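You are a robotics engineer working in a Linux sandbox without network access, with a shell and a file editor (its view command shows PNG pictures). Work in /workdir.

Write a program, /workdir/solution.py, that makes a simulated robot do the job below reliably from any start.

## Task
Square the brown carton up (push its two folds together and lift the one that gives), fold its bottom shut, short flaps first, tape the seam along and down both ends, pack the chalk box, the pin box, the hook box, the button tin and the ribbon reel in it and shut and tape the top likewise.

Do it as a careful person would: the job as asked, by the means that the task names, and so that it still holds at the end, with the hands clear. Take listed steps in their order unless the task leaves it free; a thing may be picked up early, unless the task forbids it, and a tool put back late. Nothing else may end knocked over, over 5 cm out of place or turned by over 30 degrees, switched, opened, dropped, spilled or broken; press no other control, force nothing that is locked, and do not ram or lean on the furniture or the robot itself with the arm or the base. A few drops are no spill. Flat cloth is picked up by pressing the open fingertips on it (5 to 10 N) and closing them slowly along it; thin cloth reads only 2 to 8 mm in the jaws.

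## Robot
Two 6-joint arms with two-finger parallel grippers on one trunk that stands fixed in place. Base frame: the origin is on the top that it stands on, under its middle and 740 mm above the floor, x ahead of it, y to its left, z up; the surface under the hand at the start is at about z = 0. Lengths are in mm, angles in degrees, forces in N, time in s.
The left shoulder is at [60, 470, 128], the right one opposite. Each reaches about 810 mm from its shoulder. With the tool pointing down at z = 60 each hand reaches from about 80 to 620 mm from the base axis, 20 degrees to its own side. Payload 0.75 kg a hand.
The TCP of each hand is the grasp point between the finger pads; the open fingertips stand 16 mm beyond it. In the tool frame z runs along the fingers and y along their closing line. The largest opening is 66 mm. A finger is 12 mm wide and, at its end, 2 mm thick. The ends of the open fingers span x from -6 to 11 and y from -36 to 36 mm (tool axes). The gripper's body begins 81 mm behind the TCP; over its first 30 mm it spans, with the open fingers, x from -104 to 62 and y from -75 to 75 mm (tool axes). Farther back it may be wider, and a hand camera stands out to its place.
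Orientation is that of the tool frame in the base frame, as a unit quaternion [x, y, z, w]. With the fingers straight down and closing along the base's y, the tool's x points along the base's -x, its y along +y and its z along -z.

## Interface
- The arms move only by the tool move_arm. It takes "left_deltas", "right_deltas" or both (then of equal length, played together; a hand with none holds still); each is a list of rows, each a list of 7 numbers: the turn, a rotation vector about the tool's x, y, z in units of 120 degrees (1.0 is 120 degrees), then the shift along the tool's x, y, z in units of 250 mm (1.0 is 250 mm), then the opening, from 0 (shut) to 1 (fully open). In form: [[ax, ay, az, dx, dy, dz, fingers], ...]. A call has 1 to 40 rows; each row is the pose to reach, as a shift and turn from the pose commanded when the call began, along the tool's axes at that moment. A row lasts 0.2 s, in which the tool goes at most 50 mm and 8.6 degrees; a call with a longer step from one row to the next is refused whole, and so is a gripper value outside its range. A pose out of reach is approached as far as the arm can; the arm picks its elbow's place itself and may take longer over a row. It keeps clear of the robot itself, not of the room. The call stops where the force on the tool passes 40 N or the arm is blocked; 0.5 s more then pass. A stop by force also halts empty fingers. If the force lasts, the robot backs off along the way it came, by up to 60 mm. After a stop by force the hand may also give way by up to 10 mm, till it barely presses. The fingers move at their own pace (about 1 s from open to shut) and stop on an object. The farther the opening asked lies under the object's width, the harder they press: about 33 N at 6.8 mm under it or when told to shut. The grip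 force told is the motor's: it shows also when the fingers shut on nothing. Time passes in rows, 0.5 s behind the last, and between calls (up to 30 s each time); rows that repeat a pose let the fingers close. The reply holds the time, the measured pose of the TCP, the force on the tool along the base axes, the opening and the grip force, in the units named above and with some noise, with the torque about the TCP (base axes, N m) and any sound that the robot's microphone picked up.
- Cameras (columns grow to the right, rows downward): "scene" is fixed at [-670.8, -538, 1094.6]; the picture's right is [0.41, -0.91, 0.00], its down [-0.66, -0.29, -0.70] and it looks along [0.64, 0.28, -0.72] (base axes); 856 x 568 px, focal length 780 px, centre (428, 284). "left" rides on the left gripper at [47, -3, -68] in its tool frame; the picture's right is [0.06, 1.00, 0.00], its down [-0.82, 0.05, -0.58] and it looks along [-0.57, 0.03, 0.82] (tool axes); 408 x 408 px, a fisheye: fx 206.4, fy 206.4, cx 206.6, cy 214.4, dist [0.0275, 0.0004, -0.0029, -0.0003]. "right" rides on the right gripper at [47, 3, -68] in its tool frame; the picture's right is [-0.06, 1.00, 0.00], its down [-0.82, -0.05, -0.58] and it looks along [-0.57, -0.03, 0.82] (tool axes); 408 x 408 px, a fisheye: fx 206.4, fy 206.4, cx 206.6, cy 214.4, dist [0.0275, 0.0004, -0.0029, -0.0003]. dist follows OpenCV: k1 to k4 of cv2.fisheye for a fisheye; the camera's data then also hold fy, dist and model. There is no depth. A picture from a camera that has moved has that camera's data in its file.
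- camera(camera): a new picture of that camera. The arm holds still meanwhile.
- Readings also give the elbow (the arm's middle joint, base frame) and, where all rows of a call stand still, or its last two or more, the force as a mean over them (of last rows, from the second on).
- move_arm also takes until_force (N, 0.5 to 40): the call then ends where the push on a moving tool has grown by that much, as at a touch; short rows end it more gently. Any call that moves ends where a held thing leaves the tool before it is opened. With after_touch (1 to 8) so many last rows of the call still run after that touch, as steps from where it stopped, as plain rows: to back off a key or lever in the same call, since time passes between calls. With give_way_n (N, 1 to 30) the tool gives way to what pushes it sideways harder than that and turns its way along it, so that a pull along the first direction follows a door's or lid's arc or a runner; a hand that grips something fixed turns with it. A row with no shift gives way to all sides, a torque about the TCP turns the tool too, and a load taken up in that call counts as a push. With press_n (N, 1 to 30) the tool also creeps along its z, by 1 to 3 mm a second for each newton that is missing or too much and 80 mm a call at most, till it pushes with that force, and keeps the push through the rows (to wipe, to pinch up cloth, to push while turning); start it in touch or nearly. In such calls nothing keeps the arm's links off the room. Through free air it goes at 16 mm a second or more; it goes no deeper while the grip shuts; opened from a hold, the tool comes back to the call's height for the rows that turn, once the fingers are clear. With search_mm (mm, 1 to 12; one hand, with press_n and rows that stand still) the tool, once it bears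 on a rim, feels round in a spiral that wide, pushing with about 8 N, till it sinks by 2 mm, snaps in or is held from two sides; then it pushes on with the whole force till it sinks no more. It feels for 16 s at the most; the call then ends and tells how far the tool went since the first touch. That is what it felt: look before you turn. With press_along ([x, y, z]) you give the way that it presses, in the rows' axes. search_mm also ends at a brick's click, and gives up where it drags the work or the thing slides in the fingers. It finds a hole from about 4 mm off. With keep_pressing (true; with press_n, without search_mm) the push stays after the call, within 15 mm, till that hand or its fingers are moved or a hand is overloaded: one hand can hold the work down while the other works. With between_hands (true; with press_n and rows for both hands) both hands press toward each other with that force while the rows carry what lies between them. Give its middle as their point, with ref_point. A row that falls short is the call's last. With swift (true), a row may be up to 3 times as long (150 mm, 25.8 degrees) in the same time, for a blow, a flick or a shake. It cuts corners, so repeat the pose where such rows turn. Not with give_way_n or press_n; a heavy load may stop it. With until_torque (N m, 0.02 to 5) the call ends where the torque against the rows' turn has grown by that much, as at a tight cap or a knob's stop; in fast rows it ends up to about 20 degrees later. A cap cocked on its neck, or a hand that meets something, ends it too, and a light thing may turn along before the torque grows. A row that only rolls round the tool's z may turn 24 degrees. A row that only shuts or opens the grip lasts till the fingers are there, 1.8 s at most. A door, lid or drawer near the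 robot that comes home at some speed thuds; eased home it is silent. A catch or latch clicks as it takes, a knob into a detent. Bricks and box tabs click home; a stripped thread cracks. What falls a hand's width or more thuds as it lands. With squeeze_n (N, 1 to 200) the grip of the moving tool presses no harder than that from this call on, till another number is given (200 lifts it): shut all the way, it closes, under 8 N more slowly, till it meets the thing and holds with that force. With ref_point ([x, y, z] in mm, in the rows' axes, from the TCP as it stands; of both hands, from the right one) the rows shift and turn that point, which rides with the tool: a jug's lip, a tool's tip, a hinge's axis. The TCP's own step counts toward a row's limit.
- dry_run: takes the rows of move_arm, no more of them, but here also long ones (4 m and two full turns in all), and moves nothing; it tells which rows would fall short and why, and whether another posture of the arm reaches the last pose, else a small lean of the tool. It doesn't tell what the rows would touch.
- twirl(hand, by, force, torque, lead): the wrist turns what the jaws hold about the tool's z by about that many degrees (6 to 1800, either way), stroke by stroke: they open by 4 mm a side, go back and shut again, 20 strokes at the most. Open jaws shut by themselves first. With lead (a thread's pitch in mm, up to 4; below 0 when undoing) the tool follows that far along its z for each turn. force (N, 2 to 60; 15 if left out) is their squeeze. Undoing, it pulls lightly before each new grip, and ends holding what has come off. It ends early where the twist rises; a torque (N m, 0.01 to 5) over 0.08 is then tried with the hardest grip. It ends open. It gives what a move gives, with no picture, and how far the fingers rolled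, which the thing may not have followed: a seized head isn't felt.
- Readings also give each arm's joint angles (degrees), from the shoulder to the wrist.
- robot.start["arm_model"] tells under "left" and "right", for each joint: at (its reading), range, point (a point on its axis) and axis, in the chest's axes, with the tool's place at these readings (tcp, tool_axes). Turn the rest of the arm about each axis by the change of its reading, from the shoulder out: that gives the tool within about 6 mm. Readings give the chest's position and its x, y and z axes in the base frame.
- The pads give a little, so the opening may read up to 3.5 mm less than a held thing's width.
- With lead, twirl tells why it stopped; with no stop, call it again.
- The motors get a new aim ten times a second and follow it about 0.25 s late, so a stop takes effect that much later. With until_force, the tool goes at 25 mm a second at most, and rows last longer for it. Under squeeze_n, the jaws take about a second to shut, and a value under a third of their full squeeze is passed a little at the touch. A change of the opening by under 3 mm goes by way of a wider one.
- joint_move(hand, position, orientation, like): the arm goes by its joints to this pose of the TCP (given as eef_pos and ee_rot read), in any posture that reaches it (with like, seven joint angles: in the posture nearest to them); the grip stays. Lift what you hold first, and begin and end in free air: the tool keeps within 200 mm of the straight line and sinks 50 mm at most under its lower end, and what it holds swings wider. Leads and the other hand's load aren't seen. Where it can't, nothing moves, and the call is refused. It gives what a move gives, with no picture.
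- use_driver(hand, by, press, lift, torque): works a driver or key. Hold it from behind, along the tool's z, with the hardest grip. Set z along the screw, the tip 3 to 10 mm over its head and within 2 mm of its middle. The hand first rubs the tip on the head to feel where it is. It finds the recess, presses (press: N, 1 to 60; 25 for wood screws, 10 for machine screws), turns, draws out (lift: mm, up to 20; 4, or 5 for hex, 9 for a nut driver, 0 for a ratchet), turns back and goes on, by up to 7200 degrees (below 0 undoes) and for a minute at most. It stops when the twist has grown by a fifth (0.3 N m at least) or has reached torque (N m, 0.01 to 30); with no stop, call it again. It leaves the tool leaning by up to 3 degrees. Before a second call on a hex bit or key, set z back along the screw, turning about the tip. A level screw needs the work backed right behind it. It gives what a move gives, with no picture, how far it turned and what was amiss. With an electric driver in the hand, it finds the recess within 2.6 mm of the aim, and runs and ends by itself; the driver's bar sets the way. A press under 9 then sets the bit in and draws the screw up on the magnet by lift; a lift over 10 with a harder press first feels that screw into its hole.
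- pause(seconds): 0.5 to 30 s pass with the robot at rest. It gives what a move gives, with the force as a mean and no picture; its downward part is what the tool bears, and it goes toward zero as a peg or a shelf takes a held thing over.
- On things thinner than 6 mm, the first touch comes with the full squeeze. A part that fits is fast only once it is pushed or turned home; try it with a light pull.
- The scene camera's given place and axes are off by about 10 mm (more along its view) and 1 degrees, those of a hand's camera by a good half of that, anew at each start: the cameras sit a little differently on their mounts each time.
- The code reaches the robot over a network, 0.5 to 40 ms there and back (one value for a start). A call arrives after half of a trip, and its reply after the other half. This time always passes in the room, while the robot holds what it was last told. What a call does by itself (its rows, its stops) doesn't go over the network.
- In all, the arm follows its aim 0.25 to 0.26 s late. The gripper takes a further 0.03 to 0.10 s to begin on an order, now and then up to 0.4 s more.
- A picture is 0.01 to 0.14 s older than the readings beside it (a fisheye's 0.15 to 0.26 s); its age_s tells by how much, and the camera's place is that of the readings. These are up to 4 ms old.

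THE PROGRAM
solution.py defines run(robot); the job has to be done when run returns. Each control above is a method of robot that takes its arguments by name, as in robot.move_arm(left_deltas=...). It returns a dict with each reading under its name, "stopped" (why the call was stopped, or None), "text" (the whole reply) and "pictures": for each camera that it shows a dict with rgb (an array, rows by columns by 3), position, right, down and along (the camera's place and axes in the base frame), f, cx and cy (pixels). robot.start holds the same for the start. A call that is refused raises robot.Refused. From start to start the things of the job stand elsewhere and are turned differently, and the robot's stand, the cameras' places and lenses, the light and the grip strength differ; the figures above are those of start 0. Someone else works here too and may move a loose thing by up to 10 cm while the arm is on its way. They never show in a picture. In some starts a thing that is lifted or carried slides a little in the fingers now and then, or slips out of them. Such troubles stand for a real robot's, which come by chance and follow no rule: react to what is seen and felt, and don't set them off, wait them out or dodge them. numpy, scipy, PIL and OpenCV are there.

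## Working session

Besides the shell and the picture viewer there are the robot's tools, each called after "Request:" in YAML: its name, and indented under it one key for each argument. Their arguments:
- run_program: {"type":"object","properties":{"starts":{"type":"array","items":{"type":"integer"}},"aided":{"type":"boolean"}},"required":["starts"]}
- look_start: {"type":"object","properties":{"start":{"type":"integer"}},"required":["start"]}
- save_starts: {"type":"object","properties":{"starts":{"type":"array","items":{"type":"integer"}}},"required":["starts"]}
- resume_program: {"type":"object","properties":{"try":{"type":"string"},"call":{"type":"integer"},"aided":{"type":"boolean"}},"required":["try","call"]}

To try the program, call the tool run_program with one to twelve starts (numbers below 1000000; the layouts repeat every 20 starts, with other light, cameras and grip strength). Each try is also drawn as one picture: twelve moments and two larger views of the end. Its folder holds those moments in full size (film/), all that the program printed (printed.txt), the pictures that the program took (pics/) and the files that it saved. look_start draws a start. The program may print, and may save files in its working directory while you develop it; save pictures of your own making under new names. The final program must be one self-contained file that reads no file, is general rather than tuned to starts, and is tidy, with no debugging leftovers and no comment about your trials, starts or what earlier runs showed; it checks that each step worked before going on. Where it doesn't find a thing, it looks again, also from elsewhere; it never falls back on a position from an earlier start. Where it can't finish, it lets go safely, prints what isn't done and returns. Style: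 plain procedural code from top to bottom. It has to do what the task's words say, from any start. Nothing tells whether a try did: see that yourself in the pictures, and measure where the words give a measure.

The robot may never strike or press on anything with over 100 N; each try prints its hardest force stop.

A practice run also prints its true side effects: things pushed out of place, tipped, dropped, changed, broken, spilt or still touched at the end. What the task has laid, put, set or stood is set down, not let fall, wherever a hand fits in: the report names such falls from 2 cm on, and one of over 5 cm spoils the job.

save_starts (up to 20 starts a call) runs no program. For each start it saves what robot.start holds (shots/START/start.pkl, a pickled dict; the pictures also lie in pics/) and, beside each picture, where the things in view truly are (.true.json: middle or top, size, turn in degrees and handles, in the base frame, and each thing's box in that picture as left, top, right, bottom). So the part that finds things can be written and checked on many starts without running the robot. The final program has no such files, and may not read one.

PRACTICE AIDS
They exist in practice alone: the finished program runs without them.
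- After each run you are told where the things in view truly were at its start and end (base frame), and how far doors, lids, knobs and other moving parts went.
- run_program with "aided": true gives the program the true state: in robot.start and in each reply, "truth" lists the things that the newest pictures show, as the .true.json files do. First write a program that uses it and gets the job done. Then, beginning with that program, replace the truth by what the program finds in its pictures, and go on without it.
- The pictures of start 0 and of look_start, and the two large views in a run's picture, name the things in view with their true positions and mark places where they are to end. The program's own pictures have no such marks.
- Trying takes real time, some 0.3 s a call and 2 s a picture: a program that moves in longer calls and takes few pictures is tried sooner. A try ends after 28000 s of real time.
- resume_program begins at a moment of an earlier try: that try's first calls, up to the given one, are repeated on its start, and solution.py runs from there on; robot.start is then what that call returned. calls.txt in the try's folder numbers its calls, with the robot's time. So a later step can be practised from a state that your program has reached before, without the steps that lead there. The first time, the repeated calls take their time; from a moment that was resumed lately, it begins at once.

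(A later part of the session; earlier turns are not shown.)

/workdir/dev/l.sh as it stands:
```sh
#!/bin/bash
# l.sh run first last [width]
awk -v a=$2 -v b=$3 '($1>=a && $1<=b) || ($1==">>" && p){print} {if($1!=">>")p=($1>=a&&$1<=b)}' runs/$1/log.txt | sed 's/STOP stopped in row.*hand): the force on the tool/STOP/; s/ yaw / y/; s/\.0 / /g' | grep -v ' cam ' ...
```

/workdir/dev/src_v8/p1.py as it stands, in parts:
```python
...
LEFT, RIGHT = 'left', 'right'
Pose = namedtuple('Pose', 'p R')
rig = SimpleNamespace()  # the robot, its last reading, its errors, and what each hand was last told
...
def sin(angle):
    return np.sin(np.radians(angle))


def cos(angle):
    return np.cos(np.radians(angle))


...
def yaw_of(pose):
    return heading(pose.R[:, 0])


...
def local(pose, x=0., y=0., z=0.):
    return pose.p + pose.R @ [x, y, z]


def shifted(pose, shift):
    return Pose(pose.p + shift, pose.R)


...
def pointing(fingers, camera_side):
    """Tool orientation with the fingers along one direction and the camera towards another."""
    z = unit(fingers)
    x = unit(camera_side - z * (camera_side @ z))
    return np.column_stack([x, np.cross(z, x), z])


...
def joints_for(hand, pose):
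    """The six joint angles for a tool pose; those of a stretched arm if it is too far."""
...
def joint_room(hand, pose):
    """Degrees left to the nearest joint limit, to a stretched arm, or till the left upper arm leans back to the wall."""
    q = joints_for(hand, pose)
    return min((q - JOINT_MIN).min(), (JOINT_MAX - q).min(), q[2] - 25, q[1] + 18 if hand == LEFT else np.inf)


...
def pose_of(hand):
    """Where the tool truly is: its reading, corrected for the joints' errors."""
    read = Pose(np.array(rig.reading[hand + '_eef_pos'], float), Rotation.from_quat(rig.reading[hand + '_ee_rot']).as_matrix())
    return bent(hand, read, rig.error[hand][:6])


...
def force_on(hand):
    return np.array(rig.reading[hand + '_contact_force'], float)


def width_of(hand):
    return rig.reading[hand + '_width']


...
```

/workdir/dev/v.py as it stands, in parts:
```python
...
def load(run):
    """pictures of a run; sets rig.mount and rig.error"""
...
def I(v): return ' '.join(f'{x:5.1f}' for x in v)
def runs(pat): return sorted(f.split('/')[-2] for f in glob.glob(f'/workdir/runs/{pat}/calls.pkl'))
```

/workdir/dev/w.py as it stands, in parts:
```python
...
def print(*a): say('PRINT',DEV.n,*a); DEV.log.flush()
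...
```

```bash
cd /workdir && sed -n 330,506p src/p2.py
```

```text
    starts = [Pose(colour_patch(views, colour, near.p + Z * size.height, reach) - Z * size.height, near.R)]
    if not size.round:
        found = [search(views, faces, colour, starts[0], 16, 90, 4) for faces in (shape, shape[1:])]
        starts = [Pose(pose.p, turn(Z, angle) @ pose.R) for pose in found for angle in (0, 90)]
    return max((refine(views, lambda: shape, size.paint, pose, blurs=(5, 4, 3, 2, 1.5, 1.5)) for pose in starts), key=lambda fit: fit.match)


def fit_sleeve(views, near, reach, swivel, angles):
    return max((refine(views, sleeve_shape, BROWN, search(views, sleeve_shape(angle), BROWN, near, reach, swivel), [angle], [angle / 8])
                for angle in angles), key=lambda fit: fit.match)


def fit_carton(views, near, reach, swivel, middle, flaps):
    def shape(*values):
        return carton_shape(middle, *values)

    return max((refine(views, shape, BROWN, search(views, shape(shear, *flaps), BROWN, near, reach, swivel), [shear, *flaps], [4, 10, 10, 10, 10])
                for shear in ((0, -12, 12) if flaps[2] < 45 else (0,))), key=lambda fit: fit.match)


def flap_angle(views, fit, middle, flap):
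    """A flap's fitted angle, or quite another if its free rims clearly lie on edges only there."""
    masks, rims = [painted(view, BROWN) for view in views], 80 * flap + 40 + np.flatnonzero(np.arange(40) % 4)

    def support(angle):
        faces = posed(fit.pose, carton_shape(middle, *np.where(np.arange(5) == flap + 1, angle, fit.values)))
        strength, weight = np.hstack([np.array(edges_near(view, mask, faces, 1.5)[2:])[:, rims] for view, mask in zip(views, masks)])
        return (strength @ weight + 2) / (weight.sum() + 8)

    fitted = fit.values[flap + 1]
    if support(fitted) > 0.43:
        return fitted
    other = max(range(-66, 130, 3), key=support)
    return other if support(other) > max(0.42, support(fitted) + 0.13) else fitted


def fit_gun(views, near, reach, swivel):
    pose = search(views, gun_shape()[:3], RED, near, reach, 2 * swivel)
    return refine(views, gun_shape, RED, search(views, gun_shape()[:3], RED, pose, 12, 6, 4), blurs=(4, 3, 3, 2, 2, 1.5, 1.5))


def gun_grasp(gun):
    ahead = gun.R[:, 0]
    return Pose(local(gun, GUN_GRIP, 0, GUN_HEIGHT), slanted(ahead, 39, ahead))


def fit_grip(view, tool):
    """The held gun's pose in the tool's frame. It may have drooped round the fingertips, or slid between them."""
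    lying = placed(0, 0, 0)
    grasp = gun_grasp(lying)

    def drooped(angle, rise):
        return Pose(grasp.p + Z * rise - turn(Y, angle) @ grasp.p, turn(Y, angle))

    view = view._replace(**chained(grasp, inverse(tool), view)._asdict())
    best = max((refine([view], lambda *own: posed(drooped(*own), gun_shape(100)), GUN_COLOURS, lying, [angle, 0], [8, 4],
                       (20, 14, 9, 6, 4, 3, 2, 2)) for angle in (0, 7, 14)), key=lambda fit: fit.match)
    return best._replace(pose=chained(inverse(grasp), best.pose, drooped(*best.values)))


# ---------------------------------------------------------------- looking

def viewpoint(hand, target, distance, slant, aside=0, camera_side=None):
    """A tool pose that looks at a point, slanted away from the shoulder as near to the wish as the arm allows, and from aside."""
    back = unit(level(SHOULDER[hand] - target))
    ahead = np.cross(Z, back) * MIRROR[hand]
    poses = []
    for change in sorted(range(-40, 41, 5), key=abs):
        R = pointing(-Z - back * tan(slant + change) - ahead * tan(aside), back if camera_side is None else camera_side)
        poses.append(Pose(target - R[:, 2] * distance, R))
    return max(poses, key=lambda pose: min(joint_room(hand, pose), 9))


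def look_from(**poses):
    for hand in poses:
        rig.opening[hand] = FULL_OPENING
    swing(**poses, hold=2)
    return [look(hand) for hand in poses]


def see(name, take, fit, near, sure=True):
    """Fits a thing to pictures taken of its likely place. Where it isn't there, it searches widely and looks from elsewhere."""
    for aside in (0, 10, -8, 16, 4):
        views = take(near, aside)
        found = fit(views, near, 40, 18) if sure else None
        if not sure or found.match < 0.65:
            wide = fit(views, near, 150, 60 if sure else 90)
            found = wide if not sure or wide.match > found.match + 0.1 else found
        if found.match > 0.5 and apart(found.pose, near)[0] < 70:
            return found, views
        if found.match > 0.4:
            near, sure = found.pose, True
    raise Trouble(f'the {name} is not to be seen')


def look_down_on(place, aside, distance=300):
    """Two pictures by the left hand, as a shiny top may glare in one."""
    return (look_from(left=viewpoint(LEFT, place.p, distance, -10, aside))
            + look_from(left=viewpoint(LEFT, place.p, distance, 10, aside + 15, X + Y)))


def on_board(board, point):
    return (np.abs((point - board.p) @ board.R)[:2] < BOARD[:2]).all()


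def item_fitter(name, board):
    def fit(views, place, reach, swivel=0):
        item = fit_item(views, name, Pose(level(place.p) + Z * BOARD[2], place.R), reach)
        return item if on_board(board, item.pose.p) else fit_item(views, name, shifted(item.pose, -Z * BOARD[2]), 20)
    return fit


def see_item(name, near, board):
    return see(name, lambda place, aside: look_down_on(place, aside, 220), item_fitter(name, board), near)[0].pose


def see_goods(near, names, sure=True):
    """The board, and the named items on or beside it."""
    found, views = see('board', look_down_on, fit_board, near, sure)
    board, items = alike(found.pose, near), {}
    for name in names:
        found = item_fitter(name, board)(views, board, 240)
        items[name] = found.pose if found.match > 0.5 else see_item(name, found.pose if found.match > 0.3 else board, board)
    return board, items


def see_sleeve(near, angles, sure=True):
    """The lying carton, and the angle to which it is open."""
    def take(place, aside):
        spot = local(place, 60, 0, 70 * sin(angles[0]))
        return look_from(right=viewpoint(RIGHT, spot, 310, 0, aside, -X))

    found, _ = see('carton', take, lambda *where: fit_sleeve(*where, angles), near, sure)
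    return found.pose, found.values[0]


def see_carton(near, middle, flaps, hands=(LEFT, RIGHT)):
    """The standing carton, and the angles of its flaps, which need not be the expected ones."""
    def take(place, aside):
        return look_from(**{hand: viewpoint(hand, local(place, z=middle + 40), 280, 30, aside + 10) for hand in hands})

    def fit(*where):
        expected = fit_carton(*where, middle, flaps)
        others = [fit_carton(*where, middle, state) for state in FLAP_STATES if expected.match < 0.55]
        return max([expected] + others, key=lambda one: one.match)

    found, views = see('carton', take, fit, near)
    in_sight = 4 if found.values[2] < 40 else 2
    return found.pose, np.array([flap_angle(views, found, middle, flap) for flap in range(in_sight)] + list(SHUT[in_sight:]))


def see_gun(near, sure=True):
    def take(place, aside):
        return look_from(right=viewpoint(RIGHT, local(place, 100), 270, 0, aside))

    return see('tape gun', take, fit_gun, near, sure)[0].pose


def see_grip(known=None):
    """The held gun's pose in the tool's frame."""
    for _ in range(3):
        found = fit_grip(look(RIGHT), pose_of(RIGHT))
        if found.match > 0.42:
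            return found.pose
        if known and width_of(RIGHT) > 15:
            return known
        nudge(RIGHT, Z * 15, hold=2)
    raise Trouble('the tape gun is not in the hand')


def lies_in(box, name):
    """Whether an item's colour shows inside the carton."""
    view, = look_from(left=Pose(local(box, 0, 10, 215), slanted(-box.R[:, 1], 8, box.R[:, 1])))
    grid = box.p + np.array([[x, y, 55] for x in range(-104, 105, 4) for y in range(-72, 73, 4)]) @ box.R.T
    return (sample(painted(view, ITEMS[name].paint._replace(pale=False)), project(view, grid)) > 0.7).sum() > 15
```

```bash
cd /workdir && export OMP_NUM_THREADS=1; cat > dev/it.py <<'E'
"""it.py run first last name: the item in the tool's frame"""
import sys,re; sys.path.insert(0,'/workdir/dev')
from v import *
run=sys.argv[1]; m,rig.error=pickle.load(open(f'/workdir/runs/{run}/rig.pkl','rb'))
for c in pickle.load(open(f'/workdir/runs/{run}/calls.pkl','rb')):
    if not int(sys.argv[2])<=c['n']<=int(sys.argv[3]): continue
    T={t['name']:t for t in c['read'].get('truth',[])}; rig.reading=c['read']; P=pose_of(LEFT); t=T.get(sys.argv[4]); f=lambda v:','.join(f'{x:.0f}' for x in v)
    print(c['n'],c['label'].split('/')[-1],f"t{c['read']['time_s']:.0f}",'hand',f(P.p),f"w{width_of(LEFT):.1f} g{c['read']['left_grip_force']:.0f} F",f(force_on(LEFT)),'|',t and ('item '+f(t['centre'])+' in tool '+f((np.array(t['centre'])-P.p)@P.R)+f" z{t.get('foot_top_z')} y{t.get('yaw')}"),(c['read']['stopped'] or '')[:18],*[l for l in c['read']['text'].split('\n') if 'heard' in l])
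E
python3 dev/it.py 070_start140 595 612 'ribbon reel'; echo; python3 dev/it.py 070_start141 638 656 'ribbon reel'; echo; python3 dev/it.py 070_start147 527 535 'pin box'; python3 dev/it.py 070_start147 580 587 'pin box'
```

```text
595 pick:ribbon t1164 hand 147,297,68 w65.8 g0 F -0,-0,2 | item 135,305,26 in tool 7,-4,44 z[12.0, 40.0] y87.0 
596 pick:ribbon t1165 hand 146,298,66 w65.8 g0 F 0,-1,2 | item 135,305,26 in tool 8,-3,42 z[12.0, 40.0] y87.0 
597 pick:ribbon t1170 hand 147,299,31 w65.4 g0 F 2,1,4 | item 135,305,26 in tool -10,-2,11 z[12.0, 40.0] y87.0 stopped in row 25 
598 pick:ribbon t1171 hand 145,300,33 w65.6 g0 F 1,-1,-1 | item 135,305,26 in tool -7,-1,11 z[12.0, 40.0] y87.0 
599 pick:ribbon t1173 hand 145,301,33 w54.6 g18 F 0,-1,-0 | item 135,306,26 in tool -6,-1,11 z[12.0, 40.0] y87.0 
600 pick:ribbon t1174 hand 143,302,76 w54.6 g20 F -1,-0,-3 | item 133,307,69 in tool -6,-1,11 z[54.0, 83.0] y87.0 
601 pick:ribbon t1176 hand 221,212,173 w18.9 g0 F 3,-3,0 | item 150,288,26 in tool -10,-46,174 z[12.0, 40.0] y79.0 stopped in row 7 (
602 withdraw t1178 hand 221,212,173 w0.0 g0 F 2,-2,0 | item 150,288,26 in tool -10,-45,174 z[12.0, 40.0] y79.0 
603 withdraw t1179 hand 220,214,280 w0.0 g0 F -0,2,-1 | item 150,288,26 in tool 45,-41,267 z[12.0, 40.0] y79.0 
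604 withdraw t1186 hand 260,221,300 w0.0 g0 F 3,-2,2 | item 150,288,26 in tool 109,67,274 z[12.0, 40.0] y79.0 
605 put_back t1192 hand 146,302,223 w0.0 g0 F 2,-2,1 | item 150,288,26 in tool 97,11,172 z[12.0, 40.0] y79.0 
606 put_back t1193 hand 145,301,107 w0.0 g0 F 1,1,2 | item 150,288,26 in tool 45,9,68 z[12.0, 40.0] y79.0 
607 put_back t1194 hand 144,302,101 w0.0 g0 F -0,-0,1 | item 150,288,26 in tool 45,11,61 z[12.0, 40.0] y79.0 
608 put_back t1196 hand 145,302,59 w0.0 g0 F -1,1,5 | item 150,288,26 in tool 24,11,25 z[12.0, 41.0] y79.0 stopped in row 9 (
609 put_back t1198 hand 145,302,59 w0.0 g0 F -0,1,5 | item 150,288,26 in tool 23,11,25 z[12.0, 40.0] y79.0 
610 put_back t1200 hand 145,302,59 w31.7 g0 F -1,1,4 | item 145,275,26 in tool 24,26,25 z[12.0, 40.0] y79.0 
611 put_back t1201 hand 145,302,174 w32.2 g0 F 1,0,-2 | item 145,275,26 in tool 80,26,125 z[12.0, 40.0] y79.0 
612 withdraw t1202 hand 144,302,175 w32.2 g0 F 0,-1,-1 | item 145,275,26 in tool 80,26,126 z[12.0, 40.0] y79.0 

638 pick:ribbon t1200 hand 124,216,69 w65.6 g0 F 0,-0,1 | item 111,218,26 in tool 11,-7,43 z[12.0, 40.0] y155.0 
639 pick:ribbon t1201 hand 123,215,66 w65.6 g0 F 0,1,1 | item 111,218,26 in tool 9,-7,40 z[12.0, 40.0] y155.0 
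640 pick:ribbon t1205 hand 122,214,30 w65.5 g0 F 1,-1,3 | item 111,218,26 in tool -6,-7,8 z[12.0, 40.0] y155.0 stopped in row 17 
641 pick:ribbon t1206 hand 121,216,31 w65.6 g0 F 0,-1,-2 | item 111,218,26 in tool -5,-5,8 z[12.0, 40.0] y155.0 
642 pick:ribbon t1208 hand 120,217,31 w54.5 g18 F 0,0,1 | item 110,220,26 in tool -5,-6,9 z[12.0, 40.0] y155.0 
643 pick:ribbon t1210 hand 120,217,75 w54.7 g0 F -1,-0,-1 | item 110,221,26 in tool 17,-6,47 z[12.0, 40.0] y154.0 
644 pick:ribbon t1211 hand 159,206,116 w19.3 g0 F 2,-2,0 | item 110,221,26 in tool 6,-30,99 z[12.0, 40.0] y154.0 stopped in row 4 (
645 withdraw t1212 hand 158,206,115 w1.0 g0 F 1,-2,0 | item 110,221,26 in tool 7,-30,98 z[12.0, 40.0] y154.0 
646 withdraw t1214 hand 156,208,244 w1.0 g0 F -0,-0,-2 | item 110,221,26 in tool 70,-24,211 z[12.0, 40.0] y154.0 
647 withdraw t1219 hand 257,223,299 w1.0 g0 F -1,2,-3 | item 110,221,26 in tool 146,2,273 z[12.0, 40.0] y154.0 
648 put_back t1225 hand 122,217,220 w1.0 g0 F 2,-2,2 | item 110,221,26 in tool 83,-9,176 z[12.0, 40.0] y154.0 
649 put_back t1226 hand 123,216,107 w1.0 g0 F 0,-0,2 | item 110,221,26 in tool 28,-10,76 z[12.0, 40.0] y154.0 
650 put_back t1227 hand 120,217,101 w1.0 g0 F 1,0,1 | item 110,221,26 in tool 29,-7,69 z[12.0, 40.0] y154.0 
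651 put_back t1229 hand 118,206,58 w0.9 g0 F -0,-1,3 | item 110,209,26 in tool 10,-7,31 z[12.0, 40.0] y155.0 stopped in row 10 
652 put_back t1230 hand 118,206,58 w0.9 g0 F 0,-1,4 | item 110,210,26 in tool 10,-8,31 z[12.0, 40.0] y155.0 
653 put_back t1232 hand 118,206,59 w32.1 g0 F 1,-1,4 | item 104,224,26 in tool 10,-24,31 z[12.0, 40.0] y155.0 
654 put_back t1234 hand 117,208,172 w32.8 g0 F 0,-0,-1 | item 104,225,26 in tool 66,-25,129 z[12.0, 40.0] y155.0 
655 withdraw t1234 hand 117,208,172 w32.8 g0 F -0,-0,-2 | item 104,225,26 in tool 66,-24,130 z[12.0, 40.0] y155.0 
656 withdraw t1235 hand 117,208,173 w32.8 g0 F -1,-0,-1 | item 104,225,26 in tool 66,-25,130 z[12.0, 40.0] y155.0 

527 pick:pin t902 hand 105,257,64 w60.1 g0 F -0,1,1 | item 103,261,23 in tool 7,3,40 z[12.0, 34.0] y-98.0 
528 pick:pin t906 hand 106,256,30 w60.1 g0 F -1,-1,3 | item 103,261,23 in tool -3,3,8 z[12.0, 34.0] y-98.0 stopped in row 20 
529 pick:pin t907 hand 105,259,31 w60.1 g0 F -0,-0,-2 | item 103,261,23 in tool 0,3,8 z[12.0, 34.0] y-98.0 
530 pick:pin t910 hand 106,259,32 w41.5 g19 F -0,-2,0 | item 103,261,23 in tool 1,3,9 z[12.0, 34.0] y-99.0 
531 pick:pin t911 hand 105,261,74 w41.5 g20 F 1,-0,-2 | item 102,263,65 in tool 1,4,9 z[54.0, 77.0] y-98.0 
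532 pick:pin t913 hand 243,187,205 w6.5 g0 F 0,-1,-0 | item 187,213,23 in tool 36,58,179 z[12.0, 34.0] y-93.0 stopped in row 7 ( heard: thud
533 withdraw t915 hand 243,188,205 w20.4 g0 F -0,-1,1 | item 187,213,23 in tool 36,58,179 z[12.0, 34.0] y-93.0 
534 withdraw t916 hand 242,188,243 w20.4 g0 F 0,0,-2 | item 187,213,23 in tool 50,55,216 z[12.0, 34.0] y-93.0 
535 withdraw t919 hand 260,219,297 w20.4 g0 F 3,-2,3 | item 187,213,23 in tool 72,-9,274 z[12.0, 34.0] y-93.0 
580 pick:pin t989 hand 156,203,65 w59.9 g0 F 0,0,1 | item 155,208,23 in tool 7,1,42 z[12.0, 34.0] y-88.0 
581 pick:pin t992 hand 155,202,30 w59.9 g0 F 1,1,-0 | item 155,208,23 in tool -3,0,9 z[12.0, 34.0] y-88.0 stopped in row 15 
582 pick:pin t993 hand 155,204,31 w59.9 g0 F -0,0,-1 | item 155,208,23 in tool -2,-0,9 z[12.0, 34.0] y-88.0 
583 pick:pin t996 hand 155,204,31 w41.1 g19 F 1,-1,-1 | item 152,209,23 in tool -2,3,9 z[12.0, 34.0] y-88.0 
584 pick:pin t997 hand 154,207,72 w41.1 g20 F 1,0,-3 | item 152,211,64 in tool -2,2,9 z[53.0, 76.0] y-88.0 
585 pick:pin t999 hand 234,185,187 w8.2 g0 F 1,-4,1 | item 180,199,23 in tool 33,52,162 z[12.0, 34.0] y-94.0 stopped in row 6 (
586 withdraw t1000 hand 234,185,186 w21.8 g0 F 2,-2,1 | item 180,199,23 in tool 32,52,161 z[12.0, 34.0] y-94.0 
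587 withdraw t1002 hand 232,185,245 w21.8 g0 F 0,-0,-2 | item 180,199,23 in tool 51,48,217 z[12.0, 34.0] y-94.0 
```

```bash
cd /workdir && for s in 140 141 142 144 145 147 148 151 154 156 157 158; do echo "== $s"; grep -E "^[0-9]+ stand_on_top" runs/070_start$s/log.txt | awk 'NR==4||NR==5' | sed 's/ yaw / y/; s/\.0 / /g' | cut -c1-140; done; dev/l.sh 070_start140 160 215 130 | grep -v withdraw
```

```text
== 140
170 stand_on_top t259 r -1,-155,148 e 53,5,-15 F -3,2,6 w65 | in 92,-150,80 y-115 bB=27 fB=4 lB=-8  
171 stand_on_top t261 r 0,-156,146 e -2,1,-5 F -2,2,-1 w0 | in 101,-154,79 y-113 bB=10  
== 141
243 stand_on_top t384 r 5,-150,147 e 51,3,-19 F -2,3,1 w66 | bB=15 lB=-7 lW=126  
244 stand_on_top t387 r 5,-151,146 e -6,1,-8 F -2,2,0 w0 | bB=7 lW=110  
== 142
146 stand_on_top t228 r -4,-165,147 e 57,6,-16 F -2,3,-1 w66 | in 77,-144,79 y-122 lW=76  
147 stand_on_top t230 r -3,-165,155 e 1,3,4 F -3,-2,13 w6 | in 77,-143,79 y-122 lW=76  
== 144
145 stand_on_top t227 r -3,-156,144 e 54,4,-17 F -3,2,-1 w66 | in 82,-140,79 y-123 lW=77  
146 stand_on_top t230 r -2,-156,155 e -2,2,7 F -2,-3,14 w5 | in 81,-140,79 y-123 bB=-4 lW=77  
== 145
168 stand_on_top t256 r -8,-139,147 e 55,4,-17 F -2,3,1 w66 | in 75,-177,79 y-116 bB=9 lB=-4 lW=129  
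169 stand_on_top t258 r -8,-139,146 e -2,2,-5 F -2,2,0 w0 | in 78,-177,79 y-116 bB=4 lW=111  
== 147
136 stand_on_top t214 r 3,-157,154 e 54,1,-13 F -2,2,-2 w66 | c 119,-174,79 y58 v 84,-54,0 lW=86  
137 stand_on_top t217 r 4,-156,162 e -2,0,8 F -1,0,10 w4 | c 119,-173,79 y58 v 84,-53,1 bB=-5 lW=86  
== 148
131 stand_on_top t209 r -6,-159,147 e 53,7,-14 F -3,4,6 w64 | in 82,-154,80 y-114 bB=26 fB=4 lB=-6  
132 stand_on_top t212 r -5,-160,144 e -2,2,-4 F -2,2,0 w0 | in 92,-157,79 y-112 bB=10 lW=102  
== 151
168 stand_on_top t261 r -8,-148,150 e 54,4,-16 F -2,2,-1 w66 | c 96,-165,79 y56 v 83,-56,0 lW=88  
169 stand_on_top t264 r -7,-147,162 e -1,4,8 F 0,0,15 w4 | c 96,-164,79 y56 v 83,-56,1 bB=-5 lW=89  
== 154
152 stand_on_top t236 r 4,-146,149 e 56,6,-16 F -2,4,1 w66 | in 93,-177,79 y-114 bB=7 lW=130  
153 stand_on_top t238 r 4,-146,148 e -1,3,-5 F -2,2,0 w0 | in 96,-178,79 y-115 lW=112  
== 156
154 stand_on_top t237 r 8,-142,146 e 54,3,-18 F -2,3,2 w66 | in 87,-177,80 y-118 bB=12 lB=-6 lW=129  
155 stand_on_top t240 r 8,-142,146 e -3,1,-6 F -2,1,0 w0 | in 90,-177,79 y-118 bB=6 lW=111  
== 157
164 stand_on_top t256 r -7,-158,139 e 54,4,-21 F -1,2,0 w66 | in 79,-144,79 y-122 bB=5  
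165 stand_on_top t259 r -6,-157,147 e -1,2,-1 F -1,2,12 w12 | in 79,-144,78 y-122 bB=8  
== 158
134 stand_on_top t207 r -8,-160,141 e 54,5,-20 F -3,2,-2 w66 | in 79,-148,79 y-122   
135 stand_on_top t210 r -7,-159,150 e -1,3,1 F -1,1,10 w12 | in 78,-148,79 y-122 bB=6  
160 push_past_pole t244 l 254,46,46 e -8,-17,-56 F 1,0,1 w66 | in 132,-56,79 y-122   
161 push_past_pole t244 l 251,46,41 e -3,0,-4 F 1,0,1 w66 | in 132,-56,79 y-122   
162 push_past_pole t247 l 180,-60,37 e -71,-106,-4 F -1,3,2 w66 | in 80,-140,79 y-122   
163 push_past_pole t250 l 242,165,145 e 61,228,104 F 2,-2,0 w66 | in 80,-140,79 y-122   
164 see_sleeve t252 r 76,-250,379 e -59,-131,0 F 1,2,3 w66 | in 80,-140,79 y-122   
>>   165 see carton err 7,3,-1 m0.75 pics 1 val 76 true 78
>> 159-166 push_past_pole t252 in 80,-140,79 y-122 
167 stand_on_top t256 r -55,-208,200 e -132,40,-177 F -1,0,0 w66 | in 80,-140,79 y-122   
168 stand_on_top t257 r -53,-163,167 e 1,42,-31 F 2,-3,7 w65 | in 73,-135,80 y-122 bB=17 fB=5  
169 stand_on_top t258 r -54,-159,163 e -1,4,-4 F 2,-2,6 w65 | in 71,-134,82 y-122 bB=19 fB=5  
170 stand_on_top t259 r -1,-155,148 e 53,5,-15 F -3,2,6 w65 | in 92,-150,80 y-115 bB=27 fB=4 lB=-8  
171 stand_on_top t261 r 0,-156,146 e -2,1,-5 F -2,2,-1 w0 | in 101,-154,79 y-113 bB=10  
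>> PRINT 171 Setback: the hand has not got the flap.
177 see_carton t277 l 203,127,395 e -57,-93,95 F 0,0,-2 w66 | r 205,-165,393 e 205,35,143 F 0,0,-2 w66 | in 102,-154,79 y-113 bB=1
180 see_carton t304 l 242,135,394 e 40,10,-7 F -2,2,-3 w66 | r 245,-175,389 e 45,-11,-12 F -2,-1,-2 w66 | c 140,-165,79 y67 v 92,-
183 see_carton t336 l 174,99,415 e -70,-32,23 F -1,2,-4 w66 | r 172,-156,402 e -69,16,10 F 0,3,2 w66 | c 140,-165,79 y67 v 92,-38,
186 see_carton t368 l 267,137,391 e 91,40,-24 F 0,0,2 w66 | r 269,-178,380 e 103,-22,-24 F -2,-1,-2 w66 | c 140,-165,79 y67 v 92,-
189 see_carton t400 l 220,128,398 e -49,-6,13 F 2,-2,2 w66 | r 223,-168,394 e -43,7,10 F 2,2,2 w66 | c 140,-165,79 y67 v 92,-39,0 
>> PRINT 191 Setback: the carton is not to be seen.
197 see_sleeve t437 r 131,-154,379 e -91,46,-36 F 1,-4,-4 w66 | c 140,-165,79 y67 v 92,-38,0 bB=10 lW=93  
199 see_sleeve t438 r 172,-237,375 e 38,-85,-3 F 1,2,3 w66 | c 140,-165,78 y67 v 92,-39,0 bB=10 lW=93  
>>   200 see carton err 0,-12,-1 m0.91 pics 2 val 97 true 93 BAD
>> 201-201 push_past_pole t438 c 140,-165,78 y67 v 92,-39,0 bB=10 lW=93
202 stand_on_top t443 r -19,-217,203 e -193,22,-171 F -1,1,1 w66 | c 140,-166,79 y67 v 92,-38,0 bB=10 lW=93  
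203 stand_on_top t444 r -18,-173,165 e 0,44,-36 F 3,-1,0 w66 | c 140,-166,79 y67 v 92,-38,0 bB=10 lW=93  
204 stand_on_top t445 r -18,-173,165 e 0,0,0 F 1,-2,-1 w66 | c 140,-166,79 y67 v 92,-38,0 bB=10 lW=93  
205 stand_on_top t447 r 35,-159,151 e 53,14,-15 F -2,3,-1 w66 | c 140,-166,79 y67 v 92,-38,0 bB=10 lW=93  
206 stand_on_top t449 r 38,-157,161 e 0,4,7 F 0,1,13 w4 | c 142,-165,78 y68 v 92,-38,0 bB=-5 lW=94  
207 stand_on_top t455 r 181,-107,237 e 143,54,84 F 0,-1,-3 w2 | c 194,-21,134 y15 v -2,-1,-100 lW=90  
208 stand_on_top t456 r 181,-106,240 e 0,1,2 F 0,-3,-2 w2 | c 195,-19,137 y15 v -2,-1,-100 lW=90  
209 stand_on_top t457 r 181,-102,226 e 0,3,-14 F 1,0,0 w2 | c 196,-15,124 y15 v -2,1,-100 lW=90  
210 stand_on_top t459 r 182,-102,224 e 0,3,4 F 0,0,1 w40 | c 196,-16,122 y16 v 0,0,-100 lW=89  
211 stand_on_top t460 r 182,-103,285 e 1,2,65 F 0,0,-2 w40 | c 196,-16,122 y16 v 0,0,-100 lW=89  
>> 202-212 stand_on_top t460 c 196,-16,122 y16 v 0,0,-100 lW=89
213 see_carton t464 l 202,126,395 e -58,-94,95 F 0,1,-2 w66 | r 201,-163,398 e 19,-58,108 F 1,1,0 w66 | c 196,-16,122 y16 v 0,0,-1
>>   215 see carton err 4,-5,2 m0.56 pics 2 val 3,0,0,-2,-1 true -1 1 -2 -1 -0
>>   flaps 0,0,-2,-1
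```

```bash
cd /workdir && dev/l.sh 070_start145 161 169 130; dev/l.sh 070_start154 145 153 130; dev/l.sh 070_start142 139 147 130; dev/l.sh 070_start157 158 165 130; grep -c "not got the flap" runs/06[79]*/log.txt | grep -v ':0'; diff <(sed -n '/^def stand_on_top/,/^def stand_up/p' dev/src_v6/p3.py) <(sed -n '/^def stand_on_top/,/^def stand_up/p' src/p3.py)
```

```text
161 push_past_pole t246 l 224,165,147 e 57,229,105 F 1,-2,0 w66 | c 94,-169,78 y57 v 84,-54,0 lW=85  
162 see_sleeve t248 r 63,-248,380 e -66,-136,1 F 1,2,3 w66 | c 94,-169,78 y57 v 84,-54,0 lW=85  
>>   163 see carton err 13,18,0 m0.72 pics 1 val 78 true 85 BAD
>> 157-164 push_past_pole t248 c 94,-169,78 y57 v 84,-54,0 lW=85
165 stand_on_top t252 r -63,-189,202 e -126,58,-176 F -1,0,1 w66 | in 65,-141,79 y-123   
166 stand_on_top t254 r -62,-147,168 e 0,41,-31 F 1,-2,4 w65 | in 58,-137,79 y-123 bB=12 fB=6  
167 stand_on_top t254 r -62,-140,165 e 0,7,-3 F 3,-1,6 w65 | in 56,-136,81 y-123 bB=12 fB=6  
168 stand_on_top t256 r -8,-139,147 e 55,4,-17 F -2,3,1 w66 | in 75,-177,79 y-116 bB=9 lB=-4 lW=129  
169 stand_on_top t258 r -8,-139,146 e -2,2,-5 F -2,2,0 w0 | in 78,-177,79 y-116 bB=4 lW=111  
>> PRINT 169 Setback: the hand has not got the flap.
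145 push_past_pole t226 l 236,164,146 e 58,226,104 F 3,-2,-1 w66 | c 110,-170,78 y58 v 85,-53,0 lW=86  
146 see_sleeve t228 r 77,-252,378 e -64,-139,-1 F 0,2,3 w66 | c 110,-170,78 y58 v 85,-53,0 lW=86  
>>   147 see carton err 7,12,0 m0.72 pics 1 val 81 true 86 BAD
>> 141-148 push_past_pole t228 c 110,-170,78 y58 v 85,-53,0 lW=86
149 stand_on_top t233 r -53,-200,202 e -129,48,-175 F 1,0,1 w66 | in 80,-144,79 y-122   
150 stand_on_top t234 r -50,-156,168 e 1,41,-32 F 2,-1,4 w65 | in 74,-140,79 y-122 bB=13 fB=5  
151 stand_on_top t235 r -51,-151,167 e -1,5,-1 F 2,0,4 w65 | in 72,-139,81 y-122 bB=13 fB=5  
152 stand_on_top t236 r 4,-146,149 e 56,6,-16 F -2,4,1 w66 | in 93,-177,79 y-114 bB=7 lW=130  
153 stand_on_top t238 r 4,-146,148 e -1,3,-5 F -2,2,0 w0 | in 96,-178,79 y-115 lW=112  
>> PRINT 153 Setback: the hand has not got the flap.
139 push_past_pole t219 l 231,164,147 e 60,227,106 F 2,-1,1 w66 | in 77,-144,79 y-122 lW=76  
140 see_sleeve t220 r 65,-250,378 e -70,-134,-1 F 1,2,3 w66 | in 77,-144,79 y-122 lW=76  
>>   141 see carton err 3,-3,0 m0.76 pics 1 val 77 true 76
>> 135-142 push_past_pole t220 in 77,-144,79 y-122 lW=76
143 stand_on_top t225 r -62,-218,200 e -130,29,-178 F 0,1,1 w66 | in 77,-144,79 y-122   
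144 stand_on_top t226 r -60,-173,165 e 0,42,-33 F 2,-2,0 w66 | in 77,-144,79 y-122   
145 stand_on_top t227 r -61,-171,164 e -1,2,-1 F 2,-2,1 w66 | in 77,-144,79 y-122   
146 stand_on_top t228 r -4,-165,147 e 57,6,-16 F -2,3,-1 w66 | in 77,-144,79 y-122 lW=76  
147 stand_on_top t230 r -3,-165,155 e 1,3,4 F -3,-2,13 w6 | in 77,-143,79 y-122 lW=76  
158 see_sleeve t249 r 69,-251,382 e -66,-134,3 F 0,3,4 w66 | in 71,-140,79 y-122 lW=76  
>>   159 see carton err 10,7,1 m0.76 pics 1 val 73 true 76 BAD
>> 153-160 push_past_pole t249 in 71,-140,79 y-122 lW=76
161 stand_on_top t253 r -62,-211,198 e -131,38,-179 F 0,0,0 w66 | in 71,-140,79 y-122   
162 stand_on_top t254 r -60,-166,164 e 2,41,-31 F 3,-2,6 w65 | in 64,-135,80 y-122 bB=17 fB=6  
163 stand_on_top t255 r -62,-162,161 e -2,5,-3 F 3,-2,6 w65 | in 61,-134,82 y-122 bB=19 fB=6  
164 stand_on_top t256 r -7,-158,139 e 54,4,-21 F -1,2,0 w66 | in 79,-144,79 y-122 bB=5  
165 stand_on_top t259 r -6,-157,147 e -1,2,-1 F -1,2,12 w12 | in 79,-144,78 y-122 bB=8  
runs/069_start121/log.txt:1
7c7
<     before = shifted(grasp, grasp.R[:, 2] * -70)
---
>     before = shifted(grasp, grasp.R[:, 2] * -58)
9c9
<     swing(right=shifted(before, Z * 35 - Y * 45))
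---
>     swing(right=Pose(before.p + Z * 35 - Y * 45, pointing(grasp.R[:, 2] - Z * 0.3, grasp.R[:, 0])))
```

```bash
cd /workdir && export OMP_NUM_THREADS=1; cat > /tmp/a.py <<'E'
import sys; sys.path.insert(0,'/workdir/dev')
from v import *
for run in runs('070*')+runs('069*'):
    F=[f for f in pickle.load(open(f'/workdir/runs/{run}/fits.pkl','rb')) if 'push_past_pole' in f['label'] and 'fit' in f]
    if not F: continue
    f=F[-1]; sleeve=Pose(*f['fit'][0]); angle=f['fit'][1][0]
    centre = local(sleeve, 151 * cos(angle), 0, 151 * sin(angle) - 73)
    hold = np.array([np.clip(48 - 90 * cos(angle), 20, 40), -100., 77.])
    grip = pointing([-sin(35) * cos(12), cos(35) * cos(12), -sin(12)], X)
    grasp = Pose(centre + sleeve.R @ hold, sleeve.R @ grip)
    out=f'{run} {I(sleeve.p[:2])} {yaw_of(sleeve):.0f} a{angle:.0f}'
    for d in (58,72):
        before = shifted(grasp, grasp.R[:, 2] * -d); pre=Pose(before.p + Z * 35 - Y * 45, pointing(grasp.R[:, 2] - Z * 0.3, grasp.R[:, 0]))
        out+=f' | {np.round(joints_for(RIGHT,before)).astype(int)} {joint_room(RIGHT,before):.0f} {joint_room(RIGHT,pre):.0f}'
    print(out)
E
python3 /tmp/a.py; grep -hE '>> !.*stand_on_top' runs/06[679]*/log.txt | cut -c1-200
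```

```text
070_start140 120.9 -158.5 -123 a76 | [136  26  98 -52 116  56] 10 13 | [137  27  96 -52 118  56] 8 11
070_start141 125.0 -160.9 -123 a84 | [134  25  98 -53 116  55] 10 13 | [135  26  96 -53 117  55] 9 11
070_start142 113.9 -168.2 -122 a77 | [138  25 100 -51 116  57] 10 12 | [139  26  97 -51 118  57] 8 10
070_start144 119.6 -157.0 -123 a73 | [136  26  98 -52 116  56] 10 13 | [137  27  95 -52 118  56] 8 11
070_start145 111.3 -145.1 -123 a78 | [135  29  93 -54 117  54] 9 12 | [136  30  90 -53 119  53] 7 10
070_start147 119.1 -165.8 -123 a84 | [135  25  98 -53 116  56] 10 12 | [136  27  95 -52 118  55] 8 10
070_start148 116.9 -157.1 -121 a73 | [137  25 100 -52 116  57] 10 13 | [139  26  97 -52 117  56] 9 11
070_start151 108.3 -159.4 -123 a83 | [135  27  95 -53 118  55] 8 11 | [137  29  92 -52 120  54] 6 9
070_start154 120.6 -153.4 -122 a81 | [135  26  98 -54 116  55] 10 13 | [136  27  95 -53 117  54] 9 11
070_start156 127.9 -149.1 -124 a78 | [133  27  96 -54 116  54] 10 13 | [134  28  93 -53 118  54] 8 11
070_start157 115.0 -154.2 -121 a73 | [137  26  98 -52 116  56] 10 13 | [138  27  96 -52 118  56] 8 11
070_start158 114.1 -158.8 -122 a74 | [137  26  99 -52 116  57] 10 12 | [138  27  96 -51 118  56] 8 11
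069_start120 113.0 -162.0 -123 a83 | [135  26  96 -53 117  55] 9 12 | [137  28  93 -52 119  54] 7 10
069_start121 118.4 -160.3 -124 a83 | [135  26  97 -53 117  55] 9 12 | [136  28  94 -53 118  54] 8 10
069_start122 113.7 -167.2 -123 a77 | [137  26  98 -51 117  57] 9 11 | [138  27  95 -51 119  56] 7 10
069_start123 118.4 -159.1 -124 a74 | [135  27  97 -52 117  56] 9 12 | [137  28  94 -51 119  56] 7 10
069_start126 121.1 -153.2 -123 a66 | [137  27  99 -50 116  58] 10 12 | [139  28  96 -50 118  58] 8 11
069_start127 114.1 -161.9 -123 a86 | [135  26  96 -53 117  55] 9 12 | [136  28  93 -53 119  54] 7 10
069_start129 123.4 -151.0 -122 a70 | [136  26  99 -52 116  57] 10 13 | [138  27  96 -51 117  56] 9 11
069_start132 122.4 -160.7 -124 a68 | [137  26  99 -50 117  59] 9 12 | [138  28  96 -50 119  58] 7 10
069_start133 120.1 -155.3 -123 a66 | [138  27  99 -50 117  59] 9 12 | [139  28  96 -50 118  58] 8 10
069_start135 115.0 -158.3 -124 a81 | [135  27  96 -53 117  55] 9 12 | [136  28  93 -52 119  54] 7 10
069_start139 120.1 -155.7 -122 a73 | [136  26  99 -52 116  57] 10 13 | [138  27  96 -52 117  56] 9 11
>> !130 stand_on_top None right hand out of reach, approached as far as the arm can: row 17 (row 17: joint 5 at its end (1 is at the shoulder); short by 15.0 mm and 7.0 degrees)
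>> !161 stand_on_top None right hand out of reach, approached as far as the arm can: row 19 (row 19: joint 5 at its end (1 is at the shoulder); short by 10.0 mm and 3.0 degrees)
>> !190 stand_on_top None right hand out of reach, approached as far as the arm can: row 17 (row 17: joint 5 at its end (1 is at the shoulder); short by 16.0 mm and 7.0 degrees)
```

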